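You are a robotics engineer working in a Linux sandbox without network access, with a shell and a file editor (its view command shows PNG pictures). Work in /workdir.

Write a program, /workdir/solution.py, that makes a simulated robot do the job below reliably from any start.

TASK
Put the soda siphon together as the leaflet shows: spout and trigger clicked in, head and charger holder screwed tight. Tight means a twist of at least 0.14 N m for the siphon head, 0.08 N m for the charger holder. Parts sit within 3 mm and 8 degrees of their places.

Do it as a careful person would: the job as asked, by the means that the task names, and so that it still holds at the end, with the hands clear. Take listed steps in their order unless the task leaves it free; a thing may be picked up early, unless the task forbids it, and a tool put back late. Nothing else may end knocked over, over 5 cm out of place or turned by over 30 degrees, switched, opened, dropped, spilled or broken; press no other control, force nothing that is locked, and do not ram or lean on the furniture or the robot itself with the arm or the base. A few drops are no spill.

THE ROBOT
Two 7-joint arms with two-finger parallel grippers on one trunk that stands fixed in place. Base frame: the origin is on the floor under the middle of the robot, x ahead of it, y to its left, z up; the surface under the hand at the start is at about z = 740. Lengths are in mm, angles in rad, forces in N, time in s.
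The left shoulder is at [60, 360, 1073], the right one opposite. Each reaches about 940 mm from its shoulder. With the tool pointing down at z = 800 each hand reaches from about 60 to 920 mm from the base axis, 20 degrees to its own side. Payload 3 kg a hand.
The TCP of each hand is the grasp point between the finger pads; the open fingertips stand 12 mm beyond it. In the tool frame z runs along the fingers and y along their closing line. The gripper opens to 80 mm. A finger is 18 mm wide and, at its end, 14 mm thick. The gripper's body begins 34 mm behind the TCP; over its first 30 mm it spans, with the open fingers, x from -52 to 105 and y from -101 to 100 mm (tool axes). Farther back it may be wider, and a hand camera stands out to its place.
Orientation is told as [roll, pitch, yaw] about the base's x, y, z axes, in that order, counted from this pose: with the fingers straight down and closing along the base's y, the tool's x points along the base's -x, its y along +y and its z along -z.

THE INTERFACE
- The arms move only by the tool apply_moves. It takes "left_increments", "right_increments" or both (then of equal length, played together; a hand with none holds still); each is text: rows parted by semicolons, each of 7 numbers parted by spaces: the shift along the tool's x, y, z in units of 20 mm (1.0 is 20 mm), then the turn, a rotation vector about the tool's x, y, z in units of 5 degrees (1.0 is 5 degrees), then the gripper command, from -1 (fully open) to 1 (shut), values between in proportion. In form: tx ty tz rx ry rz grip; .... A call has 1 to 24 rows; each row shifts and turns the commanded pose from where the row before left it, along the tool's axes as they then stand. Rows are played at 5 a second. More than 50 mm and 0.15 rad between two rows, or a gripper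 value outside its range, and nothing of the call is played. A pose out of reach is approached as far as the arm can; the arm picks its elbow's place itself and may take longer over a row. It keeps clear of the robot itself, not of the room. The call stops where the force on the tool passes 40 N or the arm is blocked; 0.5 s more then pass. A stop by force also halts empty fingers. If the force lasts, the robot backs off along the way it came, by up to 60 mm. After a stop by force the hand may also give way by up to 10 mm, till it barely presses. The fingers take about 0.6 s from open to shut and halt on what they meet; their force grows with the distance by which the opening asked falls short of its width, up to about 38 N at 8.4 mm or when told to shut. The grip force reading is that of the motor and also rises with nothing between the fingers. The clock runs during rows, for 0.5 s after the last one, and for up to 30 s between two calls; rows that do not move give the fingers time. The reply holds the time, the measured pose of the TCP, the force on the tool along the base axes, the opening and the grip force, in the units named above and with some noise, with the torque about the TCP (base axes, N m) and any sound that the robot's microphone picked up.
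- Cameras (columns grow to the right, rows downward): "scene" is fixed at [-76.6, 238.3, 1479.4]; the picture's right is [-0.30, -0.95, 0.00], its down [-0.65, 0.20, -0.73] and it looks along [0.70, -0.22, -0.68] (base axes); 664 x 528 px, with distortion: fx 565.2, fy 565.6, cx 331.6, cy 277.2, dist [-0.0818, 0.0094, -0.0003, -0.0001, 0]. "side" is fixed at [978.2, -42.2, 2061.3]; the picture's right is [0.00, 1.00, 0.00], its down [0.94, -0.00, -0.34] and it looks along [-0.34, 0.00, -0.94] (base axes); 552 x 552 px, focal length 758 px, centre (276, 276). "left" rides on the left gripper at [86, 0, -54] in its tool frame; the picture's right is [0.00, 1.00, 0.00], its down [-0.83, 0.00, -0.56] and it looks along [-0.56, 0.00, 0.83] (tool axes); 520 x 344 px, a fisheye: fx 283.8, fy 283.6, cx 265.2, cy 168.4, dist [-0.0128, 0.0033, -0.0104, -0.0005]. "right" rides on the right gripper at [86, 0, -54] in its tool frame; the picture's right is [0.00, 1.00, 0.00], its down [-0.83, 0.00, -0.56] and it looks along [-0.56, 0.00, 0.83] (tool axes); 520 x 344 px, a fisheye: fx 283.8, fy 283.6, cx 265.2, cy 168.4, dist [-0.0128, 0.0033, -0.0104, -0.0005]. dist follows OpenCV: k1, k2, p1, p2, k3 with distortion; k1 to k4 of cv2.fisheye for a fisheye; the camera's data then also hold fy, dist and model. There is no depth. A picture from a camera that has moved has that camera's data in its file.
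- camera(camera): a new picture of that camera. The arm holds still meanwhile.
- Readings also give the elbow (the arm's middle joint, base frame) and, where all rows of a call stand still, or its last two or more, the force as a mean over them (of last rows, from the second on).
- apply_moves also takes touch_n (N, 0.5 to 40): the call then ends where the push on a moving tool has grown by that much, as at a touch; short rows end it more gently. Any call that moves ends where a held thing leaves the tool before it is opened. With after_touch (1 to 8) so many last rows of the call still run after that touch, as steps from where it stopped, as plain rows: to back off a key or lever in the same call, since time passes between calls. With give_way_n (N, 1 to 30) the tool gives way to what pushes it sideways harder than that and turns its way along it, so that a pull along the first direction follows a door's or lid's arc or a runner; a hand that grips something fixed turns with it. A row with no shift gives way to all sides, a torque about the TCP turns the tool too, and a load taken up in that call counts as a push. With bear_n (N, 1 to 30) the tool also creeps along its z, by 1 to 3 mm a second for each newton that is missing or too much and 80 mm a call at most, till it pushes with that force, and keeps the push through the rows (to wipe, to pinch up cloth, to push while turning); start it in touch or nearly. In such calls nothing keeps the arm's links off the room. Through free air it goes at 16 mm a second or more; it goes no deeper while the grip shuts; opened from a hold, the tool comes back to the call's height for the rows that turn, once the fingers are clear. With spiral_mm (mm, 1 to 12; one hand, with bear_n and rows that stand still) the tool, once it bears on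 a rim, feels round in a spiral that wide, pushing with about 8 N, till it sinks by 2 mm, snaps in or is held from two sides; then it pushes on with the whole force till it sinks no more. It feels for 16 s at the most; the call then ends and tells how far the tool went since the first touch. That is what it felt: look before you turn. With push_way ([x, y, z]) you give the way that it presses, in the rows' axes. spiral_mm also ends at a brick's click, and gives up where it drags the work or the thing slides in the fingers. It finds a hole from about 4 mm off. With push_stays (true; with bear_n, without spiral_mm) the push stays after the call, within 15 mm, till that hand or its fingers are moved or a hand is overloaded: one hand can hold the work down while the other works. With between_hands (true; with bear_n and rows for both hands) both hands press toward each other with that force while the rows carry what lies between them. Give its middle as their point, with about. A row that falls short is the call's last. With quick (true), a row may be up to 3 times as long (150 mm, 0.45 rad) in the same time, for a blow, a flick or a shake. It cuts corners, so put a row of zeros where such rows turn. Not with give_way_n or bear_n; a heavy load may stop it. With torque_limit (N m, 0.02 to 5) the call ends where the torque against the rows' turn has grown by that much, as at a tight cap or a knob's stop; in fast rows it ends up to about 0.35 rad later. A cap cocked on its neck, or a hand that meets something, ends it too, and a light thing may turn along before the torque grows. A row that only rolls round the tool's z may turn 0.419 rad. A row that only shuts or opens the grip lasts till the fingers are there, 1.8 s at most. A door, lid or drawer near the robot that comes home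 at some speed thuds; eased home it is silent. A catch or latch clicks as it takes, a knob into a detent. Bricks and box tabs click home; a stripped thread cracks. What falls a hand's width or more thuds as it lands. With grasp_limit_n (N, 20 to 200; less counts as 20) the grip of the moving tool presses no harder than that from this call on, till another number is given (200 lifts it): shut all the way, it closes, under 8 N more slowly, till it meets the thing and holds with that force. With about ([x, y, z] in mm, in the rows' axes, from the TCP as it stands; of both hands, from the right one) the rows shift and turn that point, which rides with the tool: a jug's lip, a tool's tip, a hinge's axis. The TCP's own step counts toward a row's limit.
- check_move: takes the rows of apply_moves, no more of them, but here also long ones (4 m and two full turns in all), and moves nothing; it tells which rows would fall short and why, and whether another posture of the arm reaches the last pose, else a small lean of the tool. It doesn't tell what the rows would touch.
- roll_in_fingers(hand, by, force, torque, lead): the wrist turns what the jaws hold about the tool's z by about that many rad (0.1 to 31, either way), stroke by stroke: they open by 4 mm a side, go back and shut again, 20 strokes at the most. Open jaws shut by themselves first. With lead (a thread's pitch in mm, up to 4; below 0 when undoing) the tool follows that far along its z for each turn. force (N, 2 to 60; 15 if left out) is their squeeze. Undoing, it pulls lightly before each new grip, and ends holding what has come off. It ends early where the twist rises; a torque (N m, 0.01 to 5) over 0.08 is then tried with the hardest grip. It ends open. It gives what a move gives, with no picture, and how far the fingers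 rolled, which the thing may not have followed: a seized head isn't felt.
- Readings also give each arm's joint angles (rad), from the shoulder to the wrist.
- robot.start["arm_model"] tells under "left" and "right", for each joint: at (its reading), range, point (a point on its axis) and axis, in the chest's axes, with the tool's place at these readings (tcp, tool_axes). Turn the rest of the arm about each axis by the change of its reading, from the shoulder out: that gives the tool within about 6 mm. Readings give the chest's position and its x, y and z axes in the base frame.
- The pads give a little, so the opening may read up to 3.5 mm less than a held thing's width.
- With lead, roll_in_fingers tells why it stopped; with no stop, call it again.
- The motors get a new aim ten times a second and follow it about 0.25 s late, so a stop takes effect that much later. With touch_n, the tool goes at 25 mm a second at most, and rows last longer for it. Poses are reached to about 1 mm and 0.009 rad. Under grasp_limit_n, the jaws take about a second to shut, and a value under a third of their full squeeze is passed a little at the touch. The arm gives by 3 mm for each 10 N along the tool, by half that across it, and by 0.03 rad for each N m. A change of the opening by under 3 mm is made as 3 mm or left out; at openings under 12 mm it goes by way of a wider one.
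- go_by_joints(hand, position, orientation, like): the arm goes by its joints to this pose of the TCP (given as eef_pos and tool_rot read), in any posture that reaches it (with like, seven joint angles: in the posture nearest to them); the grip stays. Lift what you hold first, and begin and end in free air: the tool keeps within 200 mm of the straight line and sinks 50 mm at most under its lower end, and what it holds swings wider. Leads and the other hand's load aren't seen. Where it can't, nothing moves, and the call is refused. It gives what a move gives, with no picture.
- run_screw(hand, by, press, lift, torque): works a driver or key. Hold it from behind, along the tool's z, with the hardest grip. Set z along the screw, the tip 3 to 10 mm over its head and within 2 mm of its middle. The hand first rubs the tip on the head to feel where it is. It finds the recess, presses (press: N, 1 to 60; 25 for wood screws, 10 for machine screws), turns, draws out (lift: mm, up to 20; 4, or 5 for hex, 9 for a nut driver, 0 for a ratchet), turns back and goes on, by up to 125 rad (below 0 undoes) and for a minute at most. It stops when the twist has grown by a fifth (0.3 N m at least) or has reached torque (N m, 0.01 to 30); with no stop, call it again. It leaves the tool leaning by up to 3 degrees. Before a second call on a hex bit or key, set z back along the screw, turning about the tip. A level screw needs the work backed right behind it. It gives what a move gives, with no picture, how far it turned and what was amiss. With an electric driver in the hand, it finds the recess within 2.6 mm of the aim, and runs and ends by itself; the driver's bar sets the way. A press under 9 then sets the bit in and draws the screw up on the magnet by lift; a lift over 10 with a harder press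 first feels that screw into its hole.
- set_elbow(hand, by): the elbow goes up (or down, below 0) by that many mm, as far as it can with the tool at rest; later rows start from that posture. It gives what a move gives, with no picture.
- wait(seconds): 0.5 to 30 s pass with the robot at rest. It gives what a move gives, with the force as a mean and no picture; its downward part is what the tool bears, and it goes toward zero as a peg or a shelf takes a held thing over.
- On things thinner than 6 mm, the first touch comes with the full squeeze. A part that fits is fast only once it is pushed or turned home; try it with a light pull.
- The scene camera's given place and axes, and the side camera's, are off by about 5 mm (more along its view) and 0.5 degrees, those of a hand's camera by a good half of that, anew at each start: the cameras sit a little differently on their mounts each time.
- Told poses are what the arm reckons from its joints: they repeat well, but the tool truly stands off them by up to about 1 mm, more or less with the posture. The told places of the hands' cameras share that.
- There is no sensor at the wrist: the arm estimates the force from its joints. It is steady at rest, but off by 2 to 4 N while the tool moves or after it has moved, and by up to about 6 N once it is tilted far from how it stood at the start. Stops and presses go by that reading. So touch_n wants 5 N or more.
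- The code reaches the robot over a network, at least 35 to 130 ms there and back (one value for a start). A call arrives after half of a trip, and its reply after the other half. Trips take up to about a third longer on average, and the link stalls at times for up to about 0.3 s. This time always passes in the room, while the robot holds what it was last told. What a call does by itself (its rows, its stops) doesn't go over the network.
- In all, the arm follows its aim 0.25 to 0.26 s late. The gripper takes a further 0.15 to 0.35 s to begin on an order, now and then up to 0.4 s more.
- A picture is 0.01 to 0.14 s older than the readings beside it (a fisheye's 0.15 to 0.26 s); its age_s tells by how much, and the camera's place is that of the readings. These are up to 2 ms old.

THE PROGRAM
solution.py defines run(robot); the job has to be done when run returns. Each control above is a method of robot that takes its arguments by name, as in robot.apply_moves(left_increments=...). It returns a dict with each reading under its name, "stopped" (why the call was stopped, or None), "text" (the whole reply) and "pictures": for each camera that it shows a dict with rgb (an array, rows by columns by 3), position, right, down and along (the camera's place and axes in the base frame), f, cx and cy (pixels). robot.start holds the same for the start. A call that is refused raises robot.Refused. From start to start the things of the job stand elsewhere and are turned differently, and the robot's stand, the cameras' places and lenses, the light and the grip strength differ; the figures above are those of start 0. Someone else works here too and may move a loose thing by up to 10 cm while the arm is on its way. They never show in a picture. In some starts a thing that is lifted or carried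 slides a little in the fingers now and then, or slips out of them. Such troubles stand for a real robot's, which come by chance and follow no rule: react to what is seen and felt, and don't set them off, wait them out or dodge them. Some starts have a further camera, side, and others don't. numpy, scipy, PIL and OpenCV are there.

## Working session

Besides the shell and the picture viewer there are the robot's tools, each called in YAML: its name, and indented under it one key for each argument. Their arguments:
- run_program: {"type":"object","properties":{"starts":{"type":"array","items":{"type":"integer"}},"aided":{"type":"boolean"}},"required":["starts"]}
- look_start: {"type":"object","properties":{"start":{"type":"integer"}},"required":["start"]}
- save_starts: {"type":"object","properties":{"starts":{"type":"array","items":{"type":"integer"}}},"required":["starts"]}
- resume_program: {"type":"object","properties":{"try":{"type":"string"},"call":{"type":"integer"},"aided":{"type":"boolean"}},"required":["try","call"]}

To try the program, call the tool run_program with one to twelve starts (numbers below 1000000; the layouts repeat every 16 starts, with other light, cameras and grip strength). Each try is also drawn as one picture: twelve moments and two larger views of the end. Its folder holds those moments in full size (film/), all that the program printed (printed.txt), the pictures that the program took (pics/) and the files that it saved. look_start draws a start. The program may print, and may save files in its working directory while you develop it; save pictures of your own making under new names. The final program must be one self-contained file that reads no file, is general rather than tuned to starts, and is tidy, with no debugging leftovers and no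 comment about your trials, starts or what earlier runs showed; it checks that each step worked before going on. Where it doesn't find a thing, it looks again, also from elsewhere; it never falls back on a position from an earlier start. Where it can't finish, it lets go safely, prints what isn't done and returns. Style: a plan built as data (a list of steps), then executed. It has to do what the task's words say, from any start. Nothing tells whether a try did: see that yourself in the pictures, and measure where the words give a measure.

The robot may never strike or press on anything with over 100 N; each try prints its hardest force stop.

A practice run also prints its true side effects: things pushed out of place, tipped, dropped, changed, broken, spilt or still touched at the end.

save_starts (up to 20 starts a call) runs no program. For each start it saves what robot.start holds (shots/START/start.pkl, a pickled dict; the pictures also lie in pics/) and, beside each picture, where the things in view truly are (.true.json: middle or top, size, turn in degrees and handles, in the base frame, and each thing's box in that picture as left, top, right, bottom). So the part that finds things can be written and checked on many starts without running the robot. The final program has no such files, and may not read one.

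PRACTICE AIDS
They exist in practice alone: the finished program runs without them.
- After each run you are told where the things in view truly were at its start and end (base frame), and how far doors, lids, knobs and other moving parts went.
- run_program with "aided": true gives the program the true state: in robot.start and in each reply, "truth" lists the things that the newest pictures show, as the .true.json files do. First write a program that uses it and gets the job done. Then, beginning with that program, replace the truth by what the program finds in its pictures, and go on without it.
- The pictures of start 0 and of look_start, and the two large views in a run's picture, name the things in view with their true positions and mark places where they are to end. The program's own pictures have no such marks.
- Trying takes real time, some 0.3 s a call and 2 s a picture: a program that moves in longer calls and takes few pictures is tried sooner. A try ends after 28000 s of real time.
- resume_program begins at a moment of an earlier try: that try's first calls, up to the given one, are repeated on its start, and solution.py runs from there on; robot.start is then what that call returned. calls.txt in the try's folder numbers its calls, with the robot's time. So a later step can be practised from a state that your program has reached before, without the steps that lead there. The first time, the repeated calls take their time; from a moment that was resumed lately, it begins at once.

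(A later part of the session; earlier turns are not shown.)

```bash
cd /workdir && cat > lg.sh <<'EOF'
#!/bin/bash
# lg.sh run from to  : log lines between calls
awk -v a=$2 -v b=$3 '{ if ($1 ~ /^[0-9]+$/) n=$1; if (n>=a && n<=b) print }' runs/$1/log.txt | sed -e 's/  */ /g' -e 's/\[ /[/g' -e 's/ \]/]/g' -e 's/stopped in row//' -e 's/the force on the tool changed.*/touch/' -e 's/the torque grew.*/torque/' | cut -c1-${4:-190}
EOF
chmod +x lg.sh; grep -n "====\|!!" runs/018_start16/log.txt | head -8; ./lg.sh 018_start16 66 150 | grep -v "^ T \(block\|tube\|head\|holder\|charger\|spout\|trigger\)"
```

```text
1:==== find the parts (after call 0)
80:==== put the sleeve into the bottle's neck (after call 66)
158:==== put the seal into the neck (after call 107)
190:!! insert the seal slipped out of the right hand
249:!! insert the seal is nowhere to be seen
308:!! insert the seal is nowhere to be seen
368:!! insert the seal is nowhere to be seen
427:!! insert the seal is nowhere to be seen
66 look r view 19
>> spot bottle 450
 = spot [426.4 -111. 739.8] z[0.0, 0.0, 1.0] yaw0.0 cpu2
>> spot tube 450
>>> spot block 450
 = spot [688.9 -5.4 739.5] z[0.0, 0.0, 1.0] yaw-179.9 cpu11
 = spot [634.7 -51.7 748.] z[0.0, 0.01, 1.0] yaw-179.9 cpu11
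>> spot head 450
 = spot [301.2 -86.2 740.4] z[0.0, 0.0, 1.0] yaw-88.1 cpu16
>> spot holder 450
 = spot [427.8 -5.9 754.9] z[-0.84, 0.54, 0.0] yaw0.0 cpu8
>> spot sleeve 450
 = spot [829.3 0.5 740.4] z[0.0, 0.0, 1.0] yaw0.0 cpu2
>> spot seal 450
 = spot [297. 91.2 740.3] z[0.0, 0.0, 1.0] yaw0.0 cpu1
>> spot trigger 450
 = spot [514.5 42.9 747.4] z[-0.37, -0.93, 0.07] yaw79.9 cpu14
>> spot spout 450
 = spot [532.1 2.4 747.] z[-0.96, -0.26, 0.0] yaw105.2 cpu11
>> spot charger 450
 = spot [803.7 -128.2 740.5] z[0.0, 0.0, 1.0] yaw0.0 cpu2
 = survey table 740.1 bottle[426.4 -111. 830.] block[688.9 -5.4 759.6] tube[634.7 -50.9 839.1] head[299.2 -86.2 768.5] holder[396.3 14.5 755.] sleeve[829.3 0.5 772.] seal[297. 91.2 744.9] tr
==== put the sleeve into the bottle's neck (after call 66)
> insert sleeve
>> plan_pick sleeve
 = plan_pick left tilt 15 merit -3.0 w30 ready True handover False cpu13
>> pick sleeve
67 t110 go1 r [300.4 -520.8 1250.6] [0.2 0.1 0.3] F [0.8, 0.5, -1.7] Mz 0.05 op 80.0 q7 -0.58 
68 t115 go1 l [794.4 18. 1088.8] [-0.3 14.9 150.] F [0.6, -0.1, 0.5] Mz -0.08 op 80.0 q7 -3.23 
69 t117 ap9 l [813.1 9.1 871.5] [0.1 15.1 150.1] F [0.1, -0.5, 0.5] Mz -0.04 op 43.0 q7 -3.24 
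>>> confirm sleeve left
71 look l view 20
 judged sleeve 0.61 0.41
 = confirm [828.9 0.5 740.8] z[0.0, 0.0, 1.0] yaw0.0 cpu0
72 t121 ap5 touch=10 l [823.7 4.1 826.5] [0.2 15. 149.6] F [0.3, -0.9, 1.9] Mz 0.06 op 43.0 q7 -3.25 
73 t123 ap6 touch=7 l [826.9 0.5 809.5] [-0.2 15.3 150.] F [0.4, -0.6, 1.6] Mz -0.02 op 43.0 q7 -3.23 
74 t124 ap1 grasp=20 l [827.7 0.7 809.7] [-0.2 15.3 150.] F [-0.3, -1.1, 2.0] Mz -0.02 op 28.9 q7 -3.23 
 T sleeve [829.0, 1.0, 772.0] -67.0 1 [740.0, 803.0]
75 t126 ap5 l [827. 1.3 853.9] [-0.2 14.8 150.] F [0.2, -1.2, 0.3] Mz -0.13 op 28.9 q7 -3.23 
 T sleeve [828.0, 2.0, 816.0] -67.0 1 [784.0, 848.0]
76 t130 ap12 l [776.8 25. 1142.2] [-0.2 14.8 150.] F [0.4, -1.8, 1.6] Mz -0.04 op 28.9 q7 -3.23 
 T sleeve [778.0, 25.0, 1104.0] -67.0 1 [1072.0, 1136.0]
77 t136 go1 l [427.1 -110.4 1143.3] [-0.1 14.8 -0.2] F [1.0, -1.0, -1.0] Mz -0.07 op 28.5 q7 0.81 
 T sleeve [427.0, -111.0, 1105.0] 134.0 1 [1074.0, 1137.0]
78 t138 ap6 l [427.6 -110.9 1010.7] [0. 15. 0.1] F [0.5, 0.6, 0.2] Mz -0.05 op 28.5 q7 0.75 
 T sleeve [428.0, -111.0, 973.0] 134.0 1 [941.0, 1004.0]
>> watch left
79 t140 ap1 r [301. -520.4 1250.8] [0.2 0.1 0.2] F [-0.4, 0.3, -1.4] Mz -0.01 op 80.0 q7 -0.58 
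80 t143 go1 r [427. -323.4 1087.5] [-0.2 -30.7 90.2] F [-1.5, 1.4, -1.3] Mz -0.14 op 80.0 q7 -1.91 
81 t144 ap5 r [426.7 -262. 1044.9] [0.1 -31. 89.9] F [0.7, -0.4, -0.8] Mz -0.05 op 80.0 q7 -1.87 
 = watch 279 cpu2
>> align left
83 look l view 21
85 look r view 22
 track sleeve 0.71 mid [427.7 -110.7 973.4] [427.9 -111.1 941.9] z[-0.01, 0.01, 1.0] yaw-149.9 moved [1.9 -0.4 -0.8] [0.7 -0. -0.1]
 track bottle 0.66 mid [426.4 -110.5 829.5] [426.4 -110.5 739.5] z[0.0, 0.0, 1.0] yaw0.0 moved [0. 0.5 -0.5] [0. 0. 0.]
 = align floor 14.5 tool [426.7 -110.9 919.5] z[-0.26, 0.01, -0.96] yaw-179.7 change [-1.5 0.2 -14.7] [-0.6 0.3 -0.3] cpu1
86 t148 ap3 l [426.8 -110.9 995.2] [1.1 15.3 0.4] F [0.1, 0.0, 0.2] Mz 0.02 op 28.5 q7 0.76 
 T sleeve [427.0, -111.0, 957.0] 134.0 1 [926.0, 989.0]
>> align left
 T sleeve [427.0, -111.0, 957.0] 134.0 1 [925.0, 989.0]
88 look l view 23
90 look r view 24
 track sleeve 0.72 mid [426.8 -110.3 958.] [426.7 -110.2 926.5] z[0.0, -0.01, 1.0] yaw-149.9 moved [-0.2 -0.1 0.1] [-0. -0.1 0.]
 track bottle 0.65 mid [426.6 -110.4 829.4] [426.6 -110.4 739.4] z[0.0, 0.0, 1.0] yaw0.0 moved [0.1 0.1 -0.1] [0. 0. 0.]
 = align floor 14.5 tool [426.9 -110.7 919.3] z[-0.26, 0.01, -0.96] yaw-179.7 change [0.2 0.2 -0.2] [0. -0.1 -0.] cpu1
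91 t152 ap2 l [426.9 -111.3 990.7] [0.4 15.6 0.2] F [1.4, 0.5, 1.6] Mz 0.0 op 28.5 q7 0.75 
 T sleeve [426.0, -111.0, 952.0] 134.0 0 [921.0, 984.0]
>> lower left
92 t153 ap1 l [427.6 -110. 990.7] [0.4 15.6 0.2] F [0.8, -0.4, 0.8] Mz -0.09 op 28.5 q7 0.74 
 T sleeve [427.0, -110.0, 952.0] 134.0 0 [920.0, 984.0]
93 t154 ap1 l [426.7 -110. 990.4] [0.4 15.6 0.2] F [1.6, 0.6, 0.7] Mz -0.14 op 28.5 q7 0.74 
 T sleeve [426.0, -110.0, 952.0] 134.0 0 [920.0, 984.0]
94 t155 ap1 l [427.6 -109.9 991.9] [0.4 15.6 0.2] F [0.9, 0.3, -0.9] Mz -0.15 op 28.5 q7 0.74 
 T sleeve [427.0, -110.0, 953.0] 134.0 0 [922.0, 985.0]
95 t155 ap1 l [428. -111. 990.7] [0.4 15.6 0.2] F [1.3, -0.2, -0.9] Mz -0.16 op 28.5 q7 0.74 
 T sleeve [427.0, -111.0, 952.0] 134.0 0 [920.0, 984.0]
96 t157 ap5 touch=5 l [426.6 -110.4 982.7] [0.5 15.1 0.2] F [1.3, -0.5, 0.4] Mz -0.11 op 28.5 q7 0.75 
 T sleeve [426.0, -111.0, 944.0] 134.0 0 [913.0, 976.0]
97 t158 ap1 touch=5 l [426.5 -110.6 981.5] [1.1 15.2 0.4] F [1.5, -1.1, 0.7] Mz -0.05 op 28.5 q7 0.75 
 T sleeve [426.0, -110.0, 943.0] 134.0 1 [911.0, 975.0]
98 t158 ap1 l [426.7 -111.4 981.9] [1.1 15.3 0.3] F [0.5, -1.3, 0.1] Mz -0.06 op 28.5 q7 0.75 
 T sleeve [426.0, -111.0, 943.0] 134.0 1 [912.0, 975.0]
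99 t160 ap6 touch=5 l [427.8 -110.4 975.1] [0.7 15.2 0.6] F [0.8, -0.5, 0.0] Mz 0.0 op 28.5 q7 0.75 
 T sleeve [428.0, -110.0, 937.0] 135.0 0 [905.0, 968.0]
100 t164 ap11 touch=5 l [426.6 -111.4 935.1] [0.7 15.2 0.1] F [1.3, -1.0, 1.9] Mz -0.09 op 28.5 q7 0.73 STOP  11 (left hand): touch
 T sleeve [426.0, -111.0, 897.0] 134.0 0 [865.0, 928.0]
101 t165 wa1 secon=0.8 l [426.6 -111.4 935.1] [0.7 15.2 0.1] F [1.5, -0.9, 1.6] Mz -0.09 op 28.5 q7 0.73 
101 t165 wa1 secon=0.8 r [426. -259.8 1045.9] [0. -31.1 89.9] F [1.2, -0.6, -1.3] Mz 0.0 op 80.0 q7 -1.87 
 = lower True cpu0
>> let_go left
102 t166 ap1 l [426.5 -111.5 935.1] [0.7 15.2 0.1] F [0.7, -2.2, 1.1] Mz -0.12 op 43.5 q7 0.73 
 T sleeve [427.0, -110.0, 882.0] 133.0 0 [851.0, 914.0]
103 t167 ap4 l [441.2 -111.8 988.5] [0.7 15.2 0.1] F [0.2, 0.0, -0.8] Mz -0.03 op 43.5 q7 0.74 
105 look l view 25
107 look r view 26
 track bottle 0.70 mid [426.5 -110.5 829.2] [426.5 -110.5 739.2] z[0.0, 0.0, 1.0] yaw0.0 moved [-0.1 -0.1 -0.2] [0. 0. 0.]
 track sleeve 0.66 mid [426.1 -109.4 882.3] [424.9 -108.7 850.8] z[0.04, -0.02, 1.0] yaw-150.1 moved [-1.6 1.7 0.7] [-2.2 -1.4 0.]
 judged sleeve 0.66 0.42
 = misfit sleeve [0.67, 2.37, 2.62]
==== put the seal into the neck (after call 107)
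> insert seal
>> plan_pick seal
 = plan_pick right tilt 0 merit 0.0 w29.8 ready True handover False cpu4
>> pick seal
108 t176 ap6 l [440.6 -111.5 1089.1] [0.8 15.2 0.1] F [0.2, -0.2, -1.5] Mz -0.22 op 43.5 q7 0.78 
109 t179 go1 l [298.5 520.5 1252.8] [0. 0. -0.1] F [0.8, -1.1, 0.0] Mz -0.06 op 43.5 q7 -0.57 
110 t181 ap3 r [426.1 -322.6 1045.9] [0. -31.1 90.] F [1.7, 0.5, -0.6] Mz 0.1 op 43.0 q7 -1.97 
111 t182 ap3 r [426.1 -322.6 1088.9] [0. -31. 89.9] F [-0.4, -0.4, -1.2] Mz 0.09 op 43.0 q7 -1.9 
112 t187 go1 r [297. 93.5 1085.7] [0.1 0. -0.3] F [-2.1, -0.1, -3.1] Mz -0.1 op 43.0 q7 1.08 
113 t190 ap11 r [297.3 91.2 822.1] [0. -0.3 0.2] F [0.0, 0.7, -0.9] Mz 0.12 op 43.0 q7 1.1 
>>> confirm seal right
115 look r view 27
 judged seal 0.73 0.73
 = confirm [297.2 91.2 740.6] z[0.0, 0.0, 1.0] yaw0.0 cpu0
116 t194 ap5 touch=10 r [296.7 92.1 774.2] [0. -0.1 0.1] F [0.9, -2.1, -2.3] Mz 0.05 op 43.0 q7 1.11 
117 t194 ap1 r [297.8 91.4 775.3] [0. -0.1 0.1] F [1.2, -0.6, -1.4] Mz 0.02 op 43.0 q7 1.11 
118 t195 ap1 r [296.7 91. 773.8] [0. -0.1 0.1] F [-0.3, -0.5, -2.5] Mz 0.08 op 43.0 q7 1.11 
119 t197 ap6 touch=7 r [297.5 91.2 757.1] [0. -0.1 0.1] F [-1.1, -1.0, -0.7] Mz 0.13 op 43.0 q7 1.11 
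120 t198 ap1 grasp=20 r [297.5 91.2 757.1] [0. -0.1 0.1] F [-0.2, -1.1, -0.6] Mz 0.12 op 26.2 q7 1.11 
 T seal [297.0, 91.0, 745.0] 76.0 0 [740.0, 750.0]
121 t200 ap5 r [297.3 90.7 802.] [0. 0.1 -0.3] F [-1.6, -0.9, -1.7] Mz -0.01 op 26.2 q7 1.11 
 T seal [297.0, 90.0, 790.0] 75.0 0 [785.0, 794.0]
122 t203 ap12 r [298.6 89.9 1090.5] [-0.1 0.2 -0.3] F [0.2, -1.2, -3.7] Mz -0.04 op 26.2 q7 1.08 
 T seal [299.0, 90.0, 1078.0] 75.0 0 [1073.0, 1083.0]
123 t206 go1 r [426.6 -105.5 1089.8] [0.2 -0.1 73.3] F [-0.1, -0.7, -1.0] Mz 0.0 op 14.2 q7 -0.68 STOP stopped (right hand): the held thing left the tool; the commanded pose is now the measu
 | heard: thud
 | stopped (right hand): the held thing left the tool; the commanded pose is now the measured one
 T sleeve [426.0, -111.0, 882.0] 132.0 0 [851.0, 914.0]
 T seal [432.0, -111.0, 923.0] 143.0 20 [912.0, 935.0]
124 t208 wa1 secon=0.8 l [298.6 519.9 1253.1] [0.1 0.1 -0.1] F [0.3, -0.7, 0.9] Mz 0.0 op 43.5 q7 -0.57 
124 t208 wa1 secon=0.8 r [426.8 -104.9 1089.5] [0.2 0. 73.3] F [-0.3, 0.0, -1.6] Mz -0.02 op 0.0 q7 -0.68 
!! insert the seal slipped out of the right hand
> withdraw
> insert seal
125 t209 ap1 r [426.8 -104.9 1089.6] [0.2 0. 73.3] F [-0.6, 0.2, -1.8] Mz -0.02 op 80.0 q7 -0.68 
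126 t214 go1 r [421.7 -29.7 1086.6] [0. 14.2 -85.1] F [1.3, -1.1, -3.0] Mz -0.07 op 80.0 q7 1.97 
128 look r view 28
129 t217 go1 r [324.4 -67.5 1085.8] [-0.1 9.2 -19.9] F [0.8, -0.1, -1.7] Mz -0.08 op 80.0 q7 1.06 
131 look r view 29
132 t220 go1 r [406.7 -119.7 1086.4] [0. 22.1 34.7] F [0.2, -1.3, -3.0] Mz -0.13 op 80.0 q7 0.0 
134 look r view 30
135 t223 go1 r [268.4 -214.8 1084.5] [-0.1 -0.8 34.6] F [-0.3, -2.0, -3.1] Mz 0.08 op 80.0 q7 0.0 
137 look r view 31
138 t227 go1 r [428.8 -214. 1085.4] [-0.1 9.3 89.8] F [0.4, -1.9, -1.2] Mz 0.06 op 80.0 q7 -1.06 
140 look r view 32
141 t230 go1 r [495.1 -135.6 1085.8] [0.3 14.1 155.] F [0.4, -0.4, -1.4] Mz 0.08 op 80.0 q7 -2.02 
143 look r view 33
>> spot seal 220
 = spot False cpu2
144 t235 go1 r [299.6 -519.4 1250.2] [0. 0. 0.] F [-0.6, 0.1, -1.8] Mz -0.09 op 80.0 q7 -0.57 
145 t237 ap1 l [298.5 519.8 1253.1] [0.1 0.1 -0.1] F [0.1, -1.2, 0.0] Mz -0.01 op 80.0 q7 -0.57 
146 t240 go1 l [334.4 -114. 1088.9] [0. 24. 0.2] F [0.4, 0.9, -0.6] Mz 0.05 op 80.0 q7 0.85 
148 look l view 34
149 t243 go1 l [365.5 -113.5 1087.7] [-0.2 -0.8 -0.1] F [-1.0, 0.3, 0.9] Mz -0.07 op 80.0 q7 1.0 
```

```bash
cd /workdir && for s in 20 24; do echo "--- $s"; grep "====\|!!\|= lower\|misfit\|= stroke\|= plan_pick\|heard\|> press" runs/018_start$s/log.txt | cut -c1-120 | sed -e 's/   = //' -e 's/(after call//' | tr '\n' ';' | fold -w 4000; echo; done
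```

```text
--- 20
==== find the parts  0);==== put the sleeve into the bottle's neck  65);plan_pick left tilt 0 merit 0.0 w30 ready True handover False cpu10;lower True cpu0;misfit sleeve [0.99, 0.68, 1.04];==== put the seal into the neck  101);plan_pick right tilt 0 merit 0.0 w29.8 ready True handover False cpu3;!! align the seal or the siphon has shifted;plan_pick right tilt 0 merit -0.7 w29.8 ready True handover False cpu2;lower True cpu0;misfit seal [2.01, 1.41, 1.44];> press seal;misfit seal [1.33, 1.18, 1.4];==== put the dip tube through the seal  209);plan_pick right tilt 0 merit -0.0 w17.8 ready True handover False cpu8;lower True cpu0;misfit tube [0.7, 1.57, 1.28];==== set the head on the neck  247);plan_pick left tilt 0 merit 0.0 w49.8 ready True handover False cpu1;lower False cpu0;lower True cpu0;misfit head [7.84, 0.45, 0.63];plan_pick left tilt 1 merit -0.1 w49.8 ready True handover False cpu5;lower False cpu0;lower True cpu0;misfit head [7.75, 0.51, 0.58];plan_pick left tilt 1 merit -0.1 w49.8 ready True handover False cpu5;lower False cpu0;lower False cpu0;lower True cpu0;misfit head [7.62, 0.29, 0.46];plan_pick left tilt 0 merit -0.1 w49.8 ready True handover False cpu5;lower True cpu0;misfit head [7.08, 0.24, 0.37];==== screw the head tight  502);stroke False turned 138 cpu0;stroke False turned 316 cpu0;stroke False turned 494 cpu0;stroke False turned 670 cpu0;stroke False turned 856 cpu0;stroke False turned 1015 cpu0;stroke True turned 1047 cpu0;misfit head [1.13, 0.19, 0.39];==== click the spout in  592);plan_pick left tilt 3 merit -2.3 w7.6 ready True handover True cpu3;lower True cpu0;     | heard: snap;misfit spout [1.15, 2.4, 2.88];> press spout;misfit spout [1.25, 0.5, 3.27];> press spout;misfit spout [1.06, 0.67, 1.56];==== click the trigger in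  680);plan_pick left tilt 4 merit -3.9 w11.6 ready True handover True cpu3;lower True cpu0;     | heard: snap;misfit trigger [1.06, 1.13, 3.2];==== stand the charger in the head  737);plan_pick left tilt 0 merit -1.1 w17.8 ready True handover False cpu2;lower True cpu0;misfit charger [-0.06, 1.41, 1.65];==== set the holder over the charger  775);plan_pick left tilt 45 merit -4.5 w29.6 ready True handover False cpu6;lower False cpu0;lower False cpu0;lower True cpu0;misfit holder [4.5, 0.29, 0.74];==== screw the holder tight  869);stroke False turned 261 cpu0;stroke False turned 520 cpu0;stroke False turned 780 cpu0;stroke False turned 1044 cpu0;stroke True turned 1084 cpu0;misfit holder [-2.69, 2.04, 2.23];==== take the hands clear  939);
--- 24
==== find the parts  0);==== put the sleeve into the bottle's neck  66);plan_pick right tilt 15 merit -1.5 w30 ready True handover False cpu9;     | heard: thud;!! insert the sleeve slipped out of the right hand;plan_pick right tilt 15 merit -1.5 w30 ready True handover False cpu5;lower True cpu0;misfit sleeve [1.6, 0.47, 0.63];==== put the seal into the neck  138);plan_pick left tilt 0 merit -0.4 w29.8 ready True handover False cpu3;lower True cpu0;misfit seal [0.97, 0.39, 1.98];==== put the dip tube through the seal  181);plan_pick left tilt 0 merit -0.0 w17.8 ready True handover False cpu8;!! confirm the tube is not where it was;plan_pick left tilt 0 merit -0.0 w17.8 ready True handover False cpu7;lower True cpu0;misfit tube [0.93, 1.06, 0.24];==== set the head on the neck  246);plan_pick right tilt 30 merit -3.9 w49.8 ready True handover False cpu9;lower False cpu0;lower False cpu0;lower False cpu0;lower False cpu0;!! insert the head does not go in;lower False cpu0;lower True cpu0;misfit head [6.97, 0.43, 0.47];==== screw the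 head tight  419);stroke False turned 181 cpu0;stroke False turned 362 cpu0;stroke False turned 541 cpu0;stroke False turned 714 cpu0;stroke False turned 857 cpu0;stroke False turned 1045 cpu0;stroke True turned 1052 cpu0;misfit head [1.17, 0.33, 0.35];==== click the spout in  513);plan_pick left tilt 16 merit -3.5 w7.6 ready False handover False cpu3;plan_pick right tilt 35 merit -2.2 w28.4 ready False handover False cpu3;plan_pick right tilt 35 merit -2.2 w28.4 ready False handover False cpu2;     | heard: thud;!! set_down the spout slipped out of the right hand;plan_pick left tilt 35 merit -2.4 w28.4 ready False handover False cpu2;plan_pick left tilt 16 merit -6.9 w7.6 ready True handover True cpu2;lower True cpu0;     | heard: snap;misfit spout [1.05, 0.25, 2.67];==== click the trigger in  706);plan_pick left tilt 4 merit -2.3 w11.6 ready True handover True cpu3;lower True cpu0;     | heard: snap;misfit trigger [-0.06, 0.7, 2.74];==== stand the charger in the head  759);plan_pick left tilt 15 merit -1.6 w17.8 ready True handover False cpu1;     | heard: thud;!! insert the charger slipped out of the left hand;plan_pick left tilt 45 merit -4.4 w17.8 ready True handover True cpu27;!! hand_over go_by_joints was refused: it found no way there; nothing moved;plan_pick left tilt 45 merit -2.8 w17.8 ready True handover True cpu32;!! hand_over go_by_joints was refused: it found no way there; nothing moved;plan_pick left tilt 45 merit -2.7 w17.8 ready True handover True cpu32;!! hand_over go_by_joints was refused: it found no way there; nothing moved;     | heard: thud;!! set_down the charger slipped out of the left hand;!! plan_pick no hand can get at the charger;plan_pick left tilt 31 merit -7.5 w17.8 ready True handover False cpu85;lower True cpu0;misfit charger [0.23, 0.21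, 0.35];==== set the holder over the charger  956);plan_pick left tilt 30 merit -1.8 w29.6 ready True handover True cpu11;lower True cpu0;misfit holder [4.29, 0.34, 0.57];==== screw the holder tight  1013);stroke False turned 282 cpu0;stroke False turned 560 cpu0;stroke False turned 839 cpu0;stroke True turned 1096 cpu0;misfit holder [0.7, 0.68, 0.75];==== take the hands clear  1076);
```

```bash
cd /workdir && ./lg.sh 018_start20 262 322 170 | grep -v "^ T \(block\|holder\|charger\|spout\|trigger\|sleeve\|seal\)\|look \|wa1.* r \[" | head -95
```

```text
262 t467 ap12 l [406.1 99.5 1105.6] [0. -0.1 -91.4] F [0.7, -0.5, -1.4] Mz -0.14 op 49.5 q7 -0.96 
 T head [405.0, 97.0, 1102.0] 180.0 0 [1074.0, 1131.0]
263 t468 go1 l [414.7 -42.2 1105.4] [-0.1 -0.1 -90.3] F [-0.1, 0.5, -0.7] Mz -0.09 op 49.5 q7 -0.73 
 T head [414.0, -44.0, 1103.0] -179.0 0 [1075.0, 1131.0]
264 t470 ap5 l [414.3 -40.8 986.4] [-0.1 -0.1 -89.8] F [0.3, -0.5, 1.0] Mz 0.04 op 49.5 q7 -0.72 
 T head [414.0, -43.0, 984.0] -179.0 0 [956.0, 1012.0]
>> watch left
265 t472 ap1 r [300. -520.4 1252.6] [-0.1 0. -0.1] F [1.4, 0.8, 1.3] Mz 0.05 op 80.1 q7 -0.57 
 T head [414.0, -43.0, 985.0] -179.0 0 [956.0, 1013.0]
266 t476 go1 r [597.5 -147. 1088.5] [0.1 -30.8 150.1] F [2.2, 0.2, -0.1] Mz 0.18 op 80.1 q7 -2.42 
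 T head [414.0, -43.0, 984.0] -179.0 0 [956.0, 1013.0]
267 t477 ap5 r [545. -117.6 1059.5] [0. -30.7 150.] F [1.5, 0.1, 0.4] Mz 0.1 op 80.1 q7 -2.4 
 = watch 280 cpu1
>> align left
 T head [414.0, -43.0, 985.0] -179.0 0 [956.0, 1013.0]
 track head 0.61 mid [414.6 -43.7 984.5] [414.6 -41.8 956.5] z[-0.0, 0.0, 1.0] yaw1.0 moved [0.5 -1. -0.6] [0. -0.1 0.8]
 track bottle 0.59 mid [413.8 -42.5 828.4] [413.8 -42.5 738.4] z[0.0, 0.0, 1.0] yaw0.0 moved [0. -1.2 0.] [0. 0. 0.]
 = align floor 6.0 tool [413.3 -41.5 934.] z[-0.0, -0.0, -1.0] yaw90.2 change [-0.4 -0.1 -5.4] [0.1 -0. -0.2] cpu1
272 t482 ap3 l [413.1 -42. 973.7] [-0.1 -0.1 -89.8] F [1.0, -1.0, 1.0] Mz 0.02 op 49.5 q7 -0.72 
 T head [413.0, -44.0, 971.0] -179.0 0 [943.0, 999.0]
>> align left
 track head 0.58 mid [414.3 -45.2 971.2] [414.2 -43.3 943.2] z[0.0, 0.0, 1.0] yaw1.0 moved [-0.1 -0.3 -0.2] [-0. 0.1 0.]
 track bottle 0.59 mid [414.2 -42.7 828.6] [414.2 -42.7 738.6] z[0.0, 0.0, 1.0] yaw0.0 moved [0.5 -0.1 0.2] [0. 0. 0.]
 = align floor 6.0 tool [413.8 -41.4 934.4] z[0.0, 0.0, -1.0] yaw90.2 change [0.5 0.1 0.4] [-0.1 0. -0.] cpu1
277 t487 ap2 l [413.4 -41.4 968.] [-0.1 -0.1 -89.8] F [1.3, 0.0, 0.5] Mz 0.16 op 49.5 q7 -0.72 
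 T head [412.0, -44.0, 965.0] -179.0 0 [937.0, 993.0]
>> lower left
278 t488 ap1 l [414.1 -40.6 969.] [-0.1 -0.1 -89.8] F [1.0, -0.5, -0.1] Mz 0.03 op 49.5 q7 -0.72 
 T head [413.0, -43.0, 966.0] -179.0 0 [938.0, 994.0]
279 t488 ap1 l [413.9 -42. 968.5] [-0.1 -0.1 -89.8] F [1.3, 0.3, -0.4] Mz 0.06 op 49.5 q7 -0.72 
 T head [413.0, -44.0, 966.0] -179.0 0 [938.0, 994.0]
280 t489 ap1 l [413.9 -40.5 969.5] [-0.1 -0.1 -89.8] F [1.1, -0.4, -0.2] Mz -0.03 op 49.5 q7 -0.72 
 T head [413.0, -43.0, 967.0] -179.0 0 [938.0, 995.0]
281 t490 ap1 l [413.7 -41.9 968.9] [-0.1 -0.1 -89.8] F [1.4, -0.4, 0.1] Mz -0.1 op 49.5 q7 -0.72 
 T head [413.0, -44.0, 966.0] -179.0 0 [938.0, 994.0]
282 t492 ap6 touch=5 l [414.2 -41.3 961.] [0.3 0.3 -89.8] F [0.4, -0.6, 0.7] Mz 0.01 op 49.5 q7 -0.7 
 T head [413.0, -44.0, 958.0] -179.0 0 [930.0, 987.0]
283 t493 ap3 touch=5 l [413.5 -40.7 952.2] [-0.1 -0.1 -89.8] F [1.3, -0.8, 0.8] Mz 0.06 op 49.5 q7 -0.71 
 T head [413.0, -43.0, 949.0] -179.0 0 [921.0, 977.0]
284 t494 ap1 l [414.2 -41.2 951.9] [-0.1 -0.1 -89.8] F [0.7, -0.4, 0.8] Mz 0.07 op 49.5 q7 -0.71 
 T head [413.0, -44.0, 949.0] -179.0 0 [921.0, 977.0]
285 t496 ap6 touch=5 l [413.4 -41.6 944.] [-0.1 -0.1 -89.8] F [0.0, -0.2, 0.9] Mz -0.03 op 49.5 q7 -0.71 
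 T bottle [412.0, -42.0, 830.0] -35.0 0 [740.0, 920.0]
 T tube [412.0, -42.0, 846.0] 44.0 0 [755.0, 937.0]
 T head [412.0, -44.0, 941.0] -179.0 0 [913.0, 969.0]
286 t497 ap1 touch=5 l [413.1 -41.4 941.9] [0. -0.1 -89.8] F [-0.7, -0.2, 1.8] Mz -0.03 op 49.5 q7 -0.71 STOP  1 (left hand): touch
 T tube [411.0, -42.0, 846.0] 44.0 0 [755.0, 937.0]
 T head [412.0, -44.0, 939.0] -179.0 0 [911.0, 967.0]
287 t498 wa1 secon=0.8 l [413.2 -41.4 941.9] [-0.1 -0.1 -89.8] F [-0.8, -0.1, 2.0] Mz -0.03 op 49.5 q7 -0.71 
288 t500 ap3 bear_=5 l [413.1 -41.4 941.9] [0. -0.1 -89.8] F [-1.0, 0.4, 4.7] Mz -0.01 op 49.5 q7 -0.71 
289 t501 ap1 touch=5 l [413.3 -41.6 941.9] [0. 0. -89.8] F [-0.3, -0.4, 1.4] Mz -0.09 op 49.5 q7 -0.71 STOP  1 (left hand): touch
290 t502 wa1 secon=0.8 l [413.6 -41.9 942.] [-0.1 0.1 -89.8] F [0.1, -0.8, 1.3] Mz -0.1 op 49.5 q7 -0.71 
 T head [413.0, -44.0, 939.0] -179.0 0 [911.0, 967.0]
291 t503 ap3 bear_=5 l [413.4 -41.7 942.] [0. 0.1 -89.8] F [0.0, -0.6, 3.8] Mz -0.12 op 49.5 q7 -0.71 
 T head [412.0, -44.0, 939.0] -179.0 0 [911.0, 967.0]
292 t504 ap1 touch=5 l [413.6 -41.9 942.] [-0.1 0.2 -89.8] F [0.2, -0.7, 1.5] Mz -0.13 op 49.5 q7 -0.71 STOP  1 (left hand): touch
 T head [413.0, -44.0, 939.0] -179.0 0 [911.0, 967.0]
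293 t506 wa1 secon=0.8 l [412.9 -41.9 942.] [0. 0.2 -89.8] F [0.9, -0.7, 1.1] Mz -0.04 op 49.5 q7 -0.7 
 T bottle [412.0, -42.0, 830.0] -34.0 0 [740.0, 920.0]
 T tube [411.0, -42.0, 846.0] 45.0 0 [755.0, 937.0]
 T head [412.0, -44.0, 939.0] -179.0 0 [911.0, 967.0]
294 t507 ap3 bear_=5 l [413.1 -41.9 942.2] [0. 0.2 -89.8] F [0.1, 0.3, 5.3] Mz -0.04 op 49.5 q7 -0.7 
 T head [412.0, -45.0, 939.0] -179.0 0 [911.0, 967.0]
295 t508 ap1 l [413.2 -41.9 942.2] [0. 0.2 -89.8] F [0.6, -0.4, 1.4] Mz -0.05 op 49.5 q7 -0.7 
 = lower False cpu0
296 t510 ap6 l [413.6 -41.2 973.4] [0. 0. -89.8] F [1.6, -1.2, -1.7] Mz -0.2 op 49.5 q7 -0.71 
 T bottle [407.0, -39.0, 830.0] -34.0 0 [740.0, 920.0]
 T tube [407.0, -39.0, 846.0] 48.0 0 [755.0, 937.0]
 T head [413.0, -44.0, 971.0] -179.0 0 [942.0, 999.0]
>> align left
 T head [412.0, -44.0, 970.0] -179.0 0 [942.0, 999.0]
 track head 0.59 mid [413.3 -44.3 970.3] [413.1 -42.3 942.3] z[0.0, 0.0, 1.0] yaw0.8 moved [-0.1 0.1 0.1] [-0.2 0.1 -0.2]
 track bottle 0.57 mid [407.9 -40.3 828.5] [407.9 -40.3 738.5] z[0.0, 0.0, 1.0] yaw0.0 moved [-6.3 2.3 -0.1] [0. 0. 0.]
 = align floor 6.0 tool [407.5 -39.3 934.2] z[0.0, 0.0, -1.0] yaw90.2 change [-6.3 2.1 -0.2] [-0.1 0.2 0.] cpu1
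301 t515 ap3 l [407.5 -39.6 969.] [0. 0. -89.8] F [0.4, -0.6, 0.0] Mz -0.06 op 49.5 q7 -0.71 
 T head [407.0, -42.0, 966.0] -179.0 0 [938.0, 994.0]
>> lower left
302 t515 ap1 l [407.6 -39.5 969.] [0. 0. -89.8] F [0.5, -0.6, 0.0] Mz -0.07 op 49.5 q7 -0.71 
303 t517 ap6 touch=5 l [407.6 -40. 960.9] [0.3 0.4 -89.8] F [0.0, 0.3, 1.3] Mz 0.11 op 49.5 q7 -0.7 
 T head [407.0, -42.0, 958.0] -179.0 0 [930.0, 986.0]
304 t518 ap3 touch=5 l [407.9 -38.3 951.9] [0. 0. -89.8] F [0.8, 0.4, 1.3] Mz -0.03 op 49.5 q7 -0.71 
 T head [407.0, -41.0, 949.0] -179.0 0 [921.0, 977.0]
305 t519 ap1 l [407.7 -39.8 951.5] [0. 0. -89.8] F [0.1, 0.7, 1.1] Mz 0.0 op 49.5 q7 -0.7 
 T head [407.0, -42.0, 949.0] -179.0 0 [921.0, 977.0]
306 t520 ap1 l [407.7 -38.2 951.2] [0. 0. -89.8] F [0.2, 0.0, 0.4] Mz 0.01 op 49.5 q7 -0.71 
 T head [407.0, -41.0, 949.0] -179.0 0 [920.0, 977.0]
307 t521 ap1 l [407.6 -40. 952.2] [0. 0. -89.8] F [0.3, 0.9, -0.4] Mz -0.14 op 49.5 q7 -0.7 
 T head [407.0, -42.0, 949.0] -179.0 0 [921.0, 978.0]
308 t522 ap1 l [407. -39.3 951.8] [0. 0. -89.8] F [1.0, 0.2, -0.2] Mz -0.14 op 49.5 q7 -0.7 
 T head [407.0, -42.0, 949.0] -179.0 0 [921.0, 977.0]
309 t524 ap6 touch=5 l [407.6 -38.9 944.1] [0.3 0.4 -89.8] F [0.9, -0.2, 1.0] Mz 0.06 op 49.5 q7 -0.69 
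 T head [407.0, -41.0, 941.0] -179.0 0 [913.0, 970.0]
310 t525 ap1 touch=5 l [408.4 -39.3 941.8] [0.1 0.3 -89.8] F [-0.1, 0.1, 1.9] Mz 0.01 op 49.5 q7 -0.7 STOP  1 (left hand): touch
 T head [408.0, -42.0, 939.0] -179.0 0 [911.0, 967.0]
311 t526 wa1 secon=0.8 l [408. -39. 941.7] [0.2 0.2 -89.8] F [0.0, 0.4, 1.0] Mz -0.04 op 49.5 q7 -0.7 
```

```bash
cd /workdir && grep -B12 "!! align the seal" runs/018_start20/log.txt | grep -v "^ *T \(block\|tube\|head\|holder\|charger\|spout\|trigger\)" | sed 's/  */ /g' | cut -c1-170; echo; grep -B4 "!! confirm the tube" runs/018_start17/log.txt runs/018_start24/log.txt | sed 's/  */ /g' | cut -d/ -f2- | cut -c1-150 | grep -v " T "; echo;  grep -B4 -m1 "REFUSED" runs/018_start17/log.txt | sed 's/  */ /g' | cut -c1-170;  grep -B7 -m1 "REFUSED" runs/018_start24/log.txt | sed 's/  */ /g' | cut -c1-170; grep "judged" runs/018_start*/log.txt | awk '{printf "%s %s/%s; ", $3,$4,$5}'
```

```text
121 look r view 28
123 look l view 29
 track seal 0.65 mid [413.1 -40.6 947.5] [413.1 -40.6 943. ] z[0.01, -0.01, 1.0] yaw135.3 moved [-0.1 -0. 1.2] [-0. -0.7 0. ]
 track bottle 0.58 mid [412.7 -42.5 829.2] [412.7 -42.5 739.2] z[0.0, 0.0, 1.0] yaw0.0 moved [-0.5 -1.2 0.1] [0. 0. 0.]
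 = align floor 4.0 tool [412.7 -42.4 928. ] z[0.01, -0.01, -1.0] yaw-74.7 change [-0.6 -1. -3.6] [ 0.4 0.6 -0.3] cpu1
124 t219 ap3 r [413. -41.8 940.7] [ -0.4 0.3 105.3] F [-0.5, -0.2, 0.8] Mz 0.02 op 26.4 q7 -1.09 
 T seal [413.0, -42.0, 930.0] -146.0 0 [925.0, 934.0]
>> align right
126 look r view 30
128 look l view 31
 track seal 0.58 mid [413.3 -43.1 930.7] [413.4 -43.2 926.2] z[-0.02, 0.04, 1.0] yaw135.3 moved [ 0.5 -1.2 0.2] [ 1.1 2.4 -0. ]
 track bottle 0.56 mid [412.5 -42.6 829.1] [412.5 -42.6 739.1] z[0.0, 0.0, 1.0] yaw0.0 moved [-0.1 -0.1 -0. ] [0. 0. 0.]
!! align the seal or the siphon has shifted

018_start17/log.txt-167 t272 ap4 l [584.7 -31.1 996. ] [ 0.3 -0.3 -60.7] F [-0.1, -1.4, 0.1] Mz -0.29 op 31.0 q7 -0.42 
018_start17/log.txt->>> confirm tube left
018_start17/log.txt-169 look l view 36
018_start17/log.txt- judged tube 0.51 0.32
018_start17/log.txt:!! confirm the tube is not where it was
--
018_start17/log.txt-193 t322 ap4 l [584.9 -30.9 994.3] [ -0.1 -0.4 -76.2] F [-0.6, -0.9, 1.0] Mz -0.25 op 31.0 q7 -0.69 
018_start17/log.txt->>> confirm tube left
018_start17/log.txt-195 look l view 43
018_start17/log.txt- judged tube 0.59 0.36
018_start17/log.txt:!! confirm the tube is not where it was
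--
018_start17/log.txt- | right hand out of reach, approached as far as the arm can: row 1 (row 1: the arm would meet the other arm; short by 14.0 mm and
018_start17/log.txt->>> confirm tube right
018_start17/log.txt-275 look r view 67
018_start17/log.txt- judged tube 0.20 0.20
018_start17/log.txt:!! confirm the tube is not where it was
--
018_start24/log.txt-187 t305 ap4 l [578.1 -79.5 994. ] [ 0. -0.3 -99.6] F [-0.7, 0.4, -0.8] Mz 0.2 op 31.2 q7 -1.05 
018_start24/log.txt->>> confirm tube left
018_start24/log.txt-189 look l view 41
018_start24/log.txt- judged tube 0.50 0.33
018_start24/log.txt:!! confirm the tube is not where it was

276 t469 ap3 r [ 180.8 375.3 1087.2] [ 0.1 1.3 -137.3] F [0.8, 0.9, -1.0] Mz -0.26 op 31.0 q7 -2.46 
> insert tube
277 t474 go1 r [ 299.4 -520.1 1252.9] [ 0. -0.2 0. ] F [0.4, 0.5, -1.3] Mz -0.12 op 31.0 q7 -0.57 
278 t474 ap1 l [ 300.3 520.9 1253.4] [ 0. -0.1 0. ] F [-0.3, -0.4, 0.5] Mz -0.24 op 79.5 q7 -0.57 
279 REFUSED go_by_joints was refused: it found no way there; nothing moved
797 t1325 ap1 grasp=200 l [799.5 38.3 755.3] [ -0.1 45.3 -167.5] F [-1.4, -0.3, -0.8] Mz 0.21 op 16.8 q7 -1.33 
 T charger [789.0, 35.0, 749.0] -77.0 90 [738.0, 760.0]
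798 t1327 ap5 l [799. 38.7 800.2] [ 0.1 44.9 -167.4] F [-2.8, -1.2, -1.4] Mz 0.36 op 16.8 q7 -1.39 
 T charger [789.0, 36.0, 794.0] -76.0 90 [782.0, 805.0]
>> hand_over left
799 t1330 ap12 l [ 798.6 37.9 1088.9] [ 0. 44.9 -167.4] F [0.7, -0.5, -2.8] Mz 0.07 op 16.8 q7 -1.89 
 T charger [788.0, 35.0, 1083.0] -75.0 90 [1071.0, 1094.0]
800 REFUSED go_by_joints was refused: it found no way there; nothing moved
sleeve 0.61/0.41; sleeve 0.66/0.42; seal 0.73/0.73; seal 0.00/0.00; seal 0.00/0.00; seal 0.00/0.00; seal 0.00/0.00; seal 0.00/0.00; seal 0.00/0.00; seal 0.00/0.00; sleeve 0.68/0.68; sleeve 0.76/0.53; seal 0.72/0.72; seal 0.77/0.77; seal 0.78/0.78; tube 0.51/0.32; tube 0.59/0.36; tube 0.20/0.20; sleeve 0.68/0.68; sleeve 0.69/0.69; seal 0.80/0.80; seal 0.78/0.78; seal 0.75/0.75; seal 0.72/0.72; tube 0.72/0.72; tube 0.58/0.58; head 0.73/0.73; head 0.60/0.60; head 0.59/0.59; head 0.76/0.76; head 0.63/0.63; head 0.59/0.59; head 0.77/0.77; head 0.62/0.62; head 0.61/0.61; head 0.78/0.78; head 0.63/0.63; head 0.62/0.62; head 0.44/0.44; spout 0.61/0.61; spout 0.66/0.66; spout 0.65/0.65; spout 0.66/0.66; trigger 0.57/0.57; trigger 0.59/0.59; charger 0.55/0.55; charger 0.71/0.71; holder 0.78/0.78; holder 0.59/0.59; holder 0.72/0.72; holder 0.49/0.49; sleeve 0.63/0.63; sleeve 0.61/0.61; sleeve 0.79/0.70; seal 0.79/0.79; seal 0.80/0.80; tube 0.50/0.33; tube 0.52/0.36; tube 0.71/0.65; head 0.88/0.88; head 0.73/0.73; head 0.74/0.74; head 0.66/0.66; spout 0.52/0.52; spout 0.00/0.00; spout 0.50/0.50; spout 0.00/0.00; spout 0.57/0.57; spout 0.31/0.23; spout 0.64/0.64; spout 0.62/0.62; spout 0.61/0.61; trigger 0.55/0.55; trigger 0.62/0.62; charger 0.50/0.50; charger 0.27/0.22; charger 0.20/0.20; charger 0.58/0.58; charger 0.00/0.00; charger 0.51/0.51; charger 0.00/0.00; charger 0.54/0.54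; charger 0.00/0.00; charger 0.62/0.62; charger 0.77/0.77; holder 0.65/0.65; holder 0.63/0.63; holder 0.80/0.80; holder 0.68/0.68; 
```

```bash
cd /workdir && ./lg.sh 018_start17 268 310 150 | grep -v "^ T \|look" | head -42; echo; ./lg.sh 018_start24 798 808 150 | grep -v "^ T " | head
```

```text
269 t429 go1 r [630.5 -142.6 1087.2] [0. 9.3 -34.9] F [-0.5, 1.1, -2.1] Mz 0.0 op 80.0 q7 0.89 
>> spot tube 550
>>> spot block 550
 = spot [640.6 12.3 739.5] z[0.0, 0.0, 1.0] yaw179.0 cpu16
 = spot [53.3 258. 744.6] z[0.74, 0.68, 0.03] yaw-137.4 cpu23
>> plan_pick tube
 = plan_pick right tilt 1 merit -0.1 w17.8 ready False handover False cpu37
>> pick tube
272 t465 go1 r [180.7 374.6 1086.7] [0.1 1.4 -137.3] F [0.7, 0.4, -0.8] Mz -0.12 op 80.0 q7 -2.45 
273 t467 ap11 r [181. 375.2 1076.4] [0.1 1.3 -137.3] F [0.2, 0.7, -0.6] Mz -0.1 op 31.0 q7 -2.46 
 | right hand out of reach, approached as far as the arm can: row 1 (row 1: the arm would meet the other arm; short by 14.0 mm and 0.0 rad)
>>> confirm tube right
 judged tube 0.20 0.20
!! confirm the tube is not where it was
> withdraw
276 t469 ap3 r [180.8 375.3 1087.2] [0.1 1.3 -137.3] F [0.8, 0.9, -1.0] Mz -0.26 op 31.0 q7 -2.46 
> insert tube
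277 t474 go1 r [299.4 -520.1 1252.9] [0. -0.2 0.] F [0.4, 0.5, -1.3] Mz -0.12 op 31.0 q7 -0.57 
278 t474 ap1 l [300.3 520.9 1253.4] [0. -0.1 0.] F [-0.3, -0.4, 0.5] Mz -0.24 op 79.5 q7 -0.57 
279 REFUSED go_by_joints was refused: it found no way there; nothing moved
>> spot tube 220
>>> spot block 220
 = spot False cpu0
 = spot False cpu0
280 t475 ap1 l [300.2 520.9 1253.4] [0. -0.1 0.] F [-0.3, -0.3, 0.5] Mz -0.23 op 79.5 q7 -0.57 
281 t478 go1 l [335.9 -204.5 1089.4] [0.2 24.1 0.2] F [-0.6, -1.4, -0.8] Mz -0.32 op 79.5 q7 0.96 
284 t481 go1 l [367. -203.8 1088.2] [0. -0.8 0.1] F [0.1, -1.1, 1.2] Mz -0.48 op 79.5 q7 1.09 
287 t484 go1 l [604.9 -146. 1091.4] [0. -3.6 -15.] F [-0.8, -1.0, -0.1] Mz -0.24 op 79.5 q7 0.5 
290 t487 go1 l [636.2 -53.7 1089.] [-0.1 12.1 -70.] F [0.1, -0.2, 0.2] Mz -0.33 op 79.5 q7 -0.56 
293 t490 go1 l [559.6 -10.8 1088.] [0.2 -0.6 -89.8] F [-0.6, -0.8, 0.4] Mz -0.11 op 79.5 q7 -0.93 
296 t492 go1 l [445.3 -102.1 1088.1] [-0.2 6.4 -130.4] F [-0.7, -0.3, 0.2] Mz -0.15 op 79.5 q7 -1.32 
299 t496 go1 l [590.3 -204.5 1088.6] [0.1 9.2 180.] F [-1.1, -0.6, -0.2] Mz -0.16 op 79.5 q7 -2.26 
302 t502 go1 l [561.6 -192.2 1088.5] [0. 8.9 34.9] F [-0.3, -0.9, 0.4] Mz -0.32 op 79.5 q7 1.39 
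305 t507 go1 l [300. 520.7 1253.7] [-0.1 0. 0.2] F [-0.5, -0.1, 0.3] Mz -0.39 op 79.5 q7 -0.57 
306 t508 ap1 r [300. -520.3 1253.] [-0.1 -0.2 0.1] F [-1.5, 0.4, -1.9] Mz -0.01 op 79.8 q7 -0.57 
307 t511 go1 r [335.7 -205. 1088.7] [0.1 24.2 -0.1] F [-0.1, -1.1, -1.9] Mz -0.14 op 79.8 q7 0.36 
310 t513 go1 r [367.5 -206.3 1086.8] [0.1 -0.6 0.] F [0.0, 0.0, -2.2] Mz 0.0 op 79.8 q7 0.47 

798 t1327 ap5 l [799. 38.7 800.2] [0.1 44.9 -167.4] F [-2.8, -1.2, -1.4] Mz 0.36 op 16.8 q7 -1.39 
>> hand_over left
799 t1330 ap12 l [798.6 37.9 1088.9] [0. 44.9 -167.4] F [0.7, -0.5, -2.8] Mz 0.07 op 16.8 q7 -1.89 
800 REFUSED go_by_joints was refused: it found no way there; nothing moved
!! hand_over go_by_joints was refused: it found no way there; nothing moved
> withdraw
> set_down left
801 t1335 go1 l [388.5 -5.9 1090.2] [0.2 45. 0.] F [1.2, 0.2, -1.0] Mz 0.04 op 16.8 q7 0.6 
802 t1338 ap13 l [389.1 -7.7 785.7] [0. 45. -0.1] F [1.5, 1.0, -1.4] Mz 0.05 op 16.8 q7 0.37 
803 t1342 ap11 touch=6 l [389.7 -6.4 755.5] [0.2 45. 0.5] F [1.6, 0.0, 1.3] Mz 0.18 op 16.8 q7 0.36 STOP  11 (left hand): touch
```

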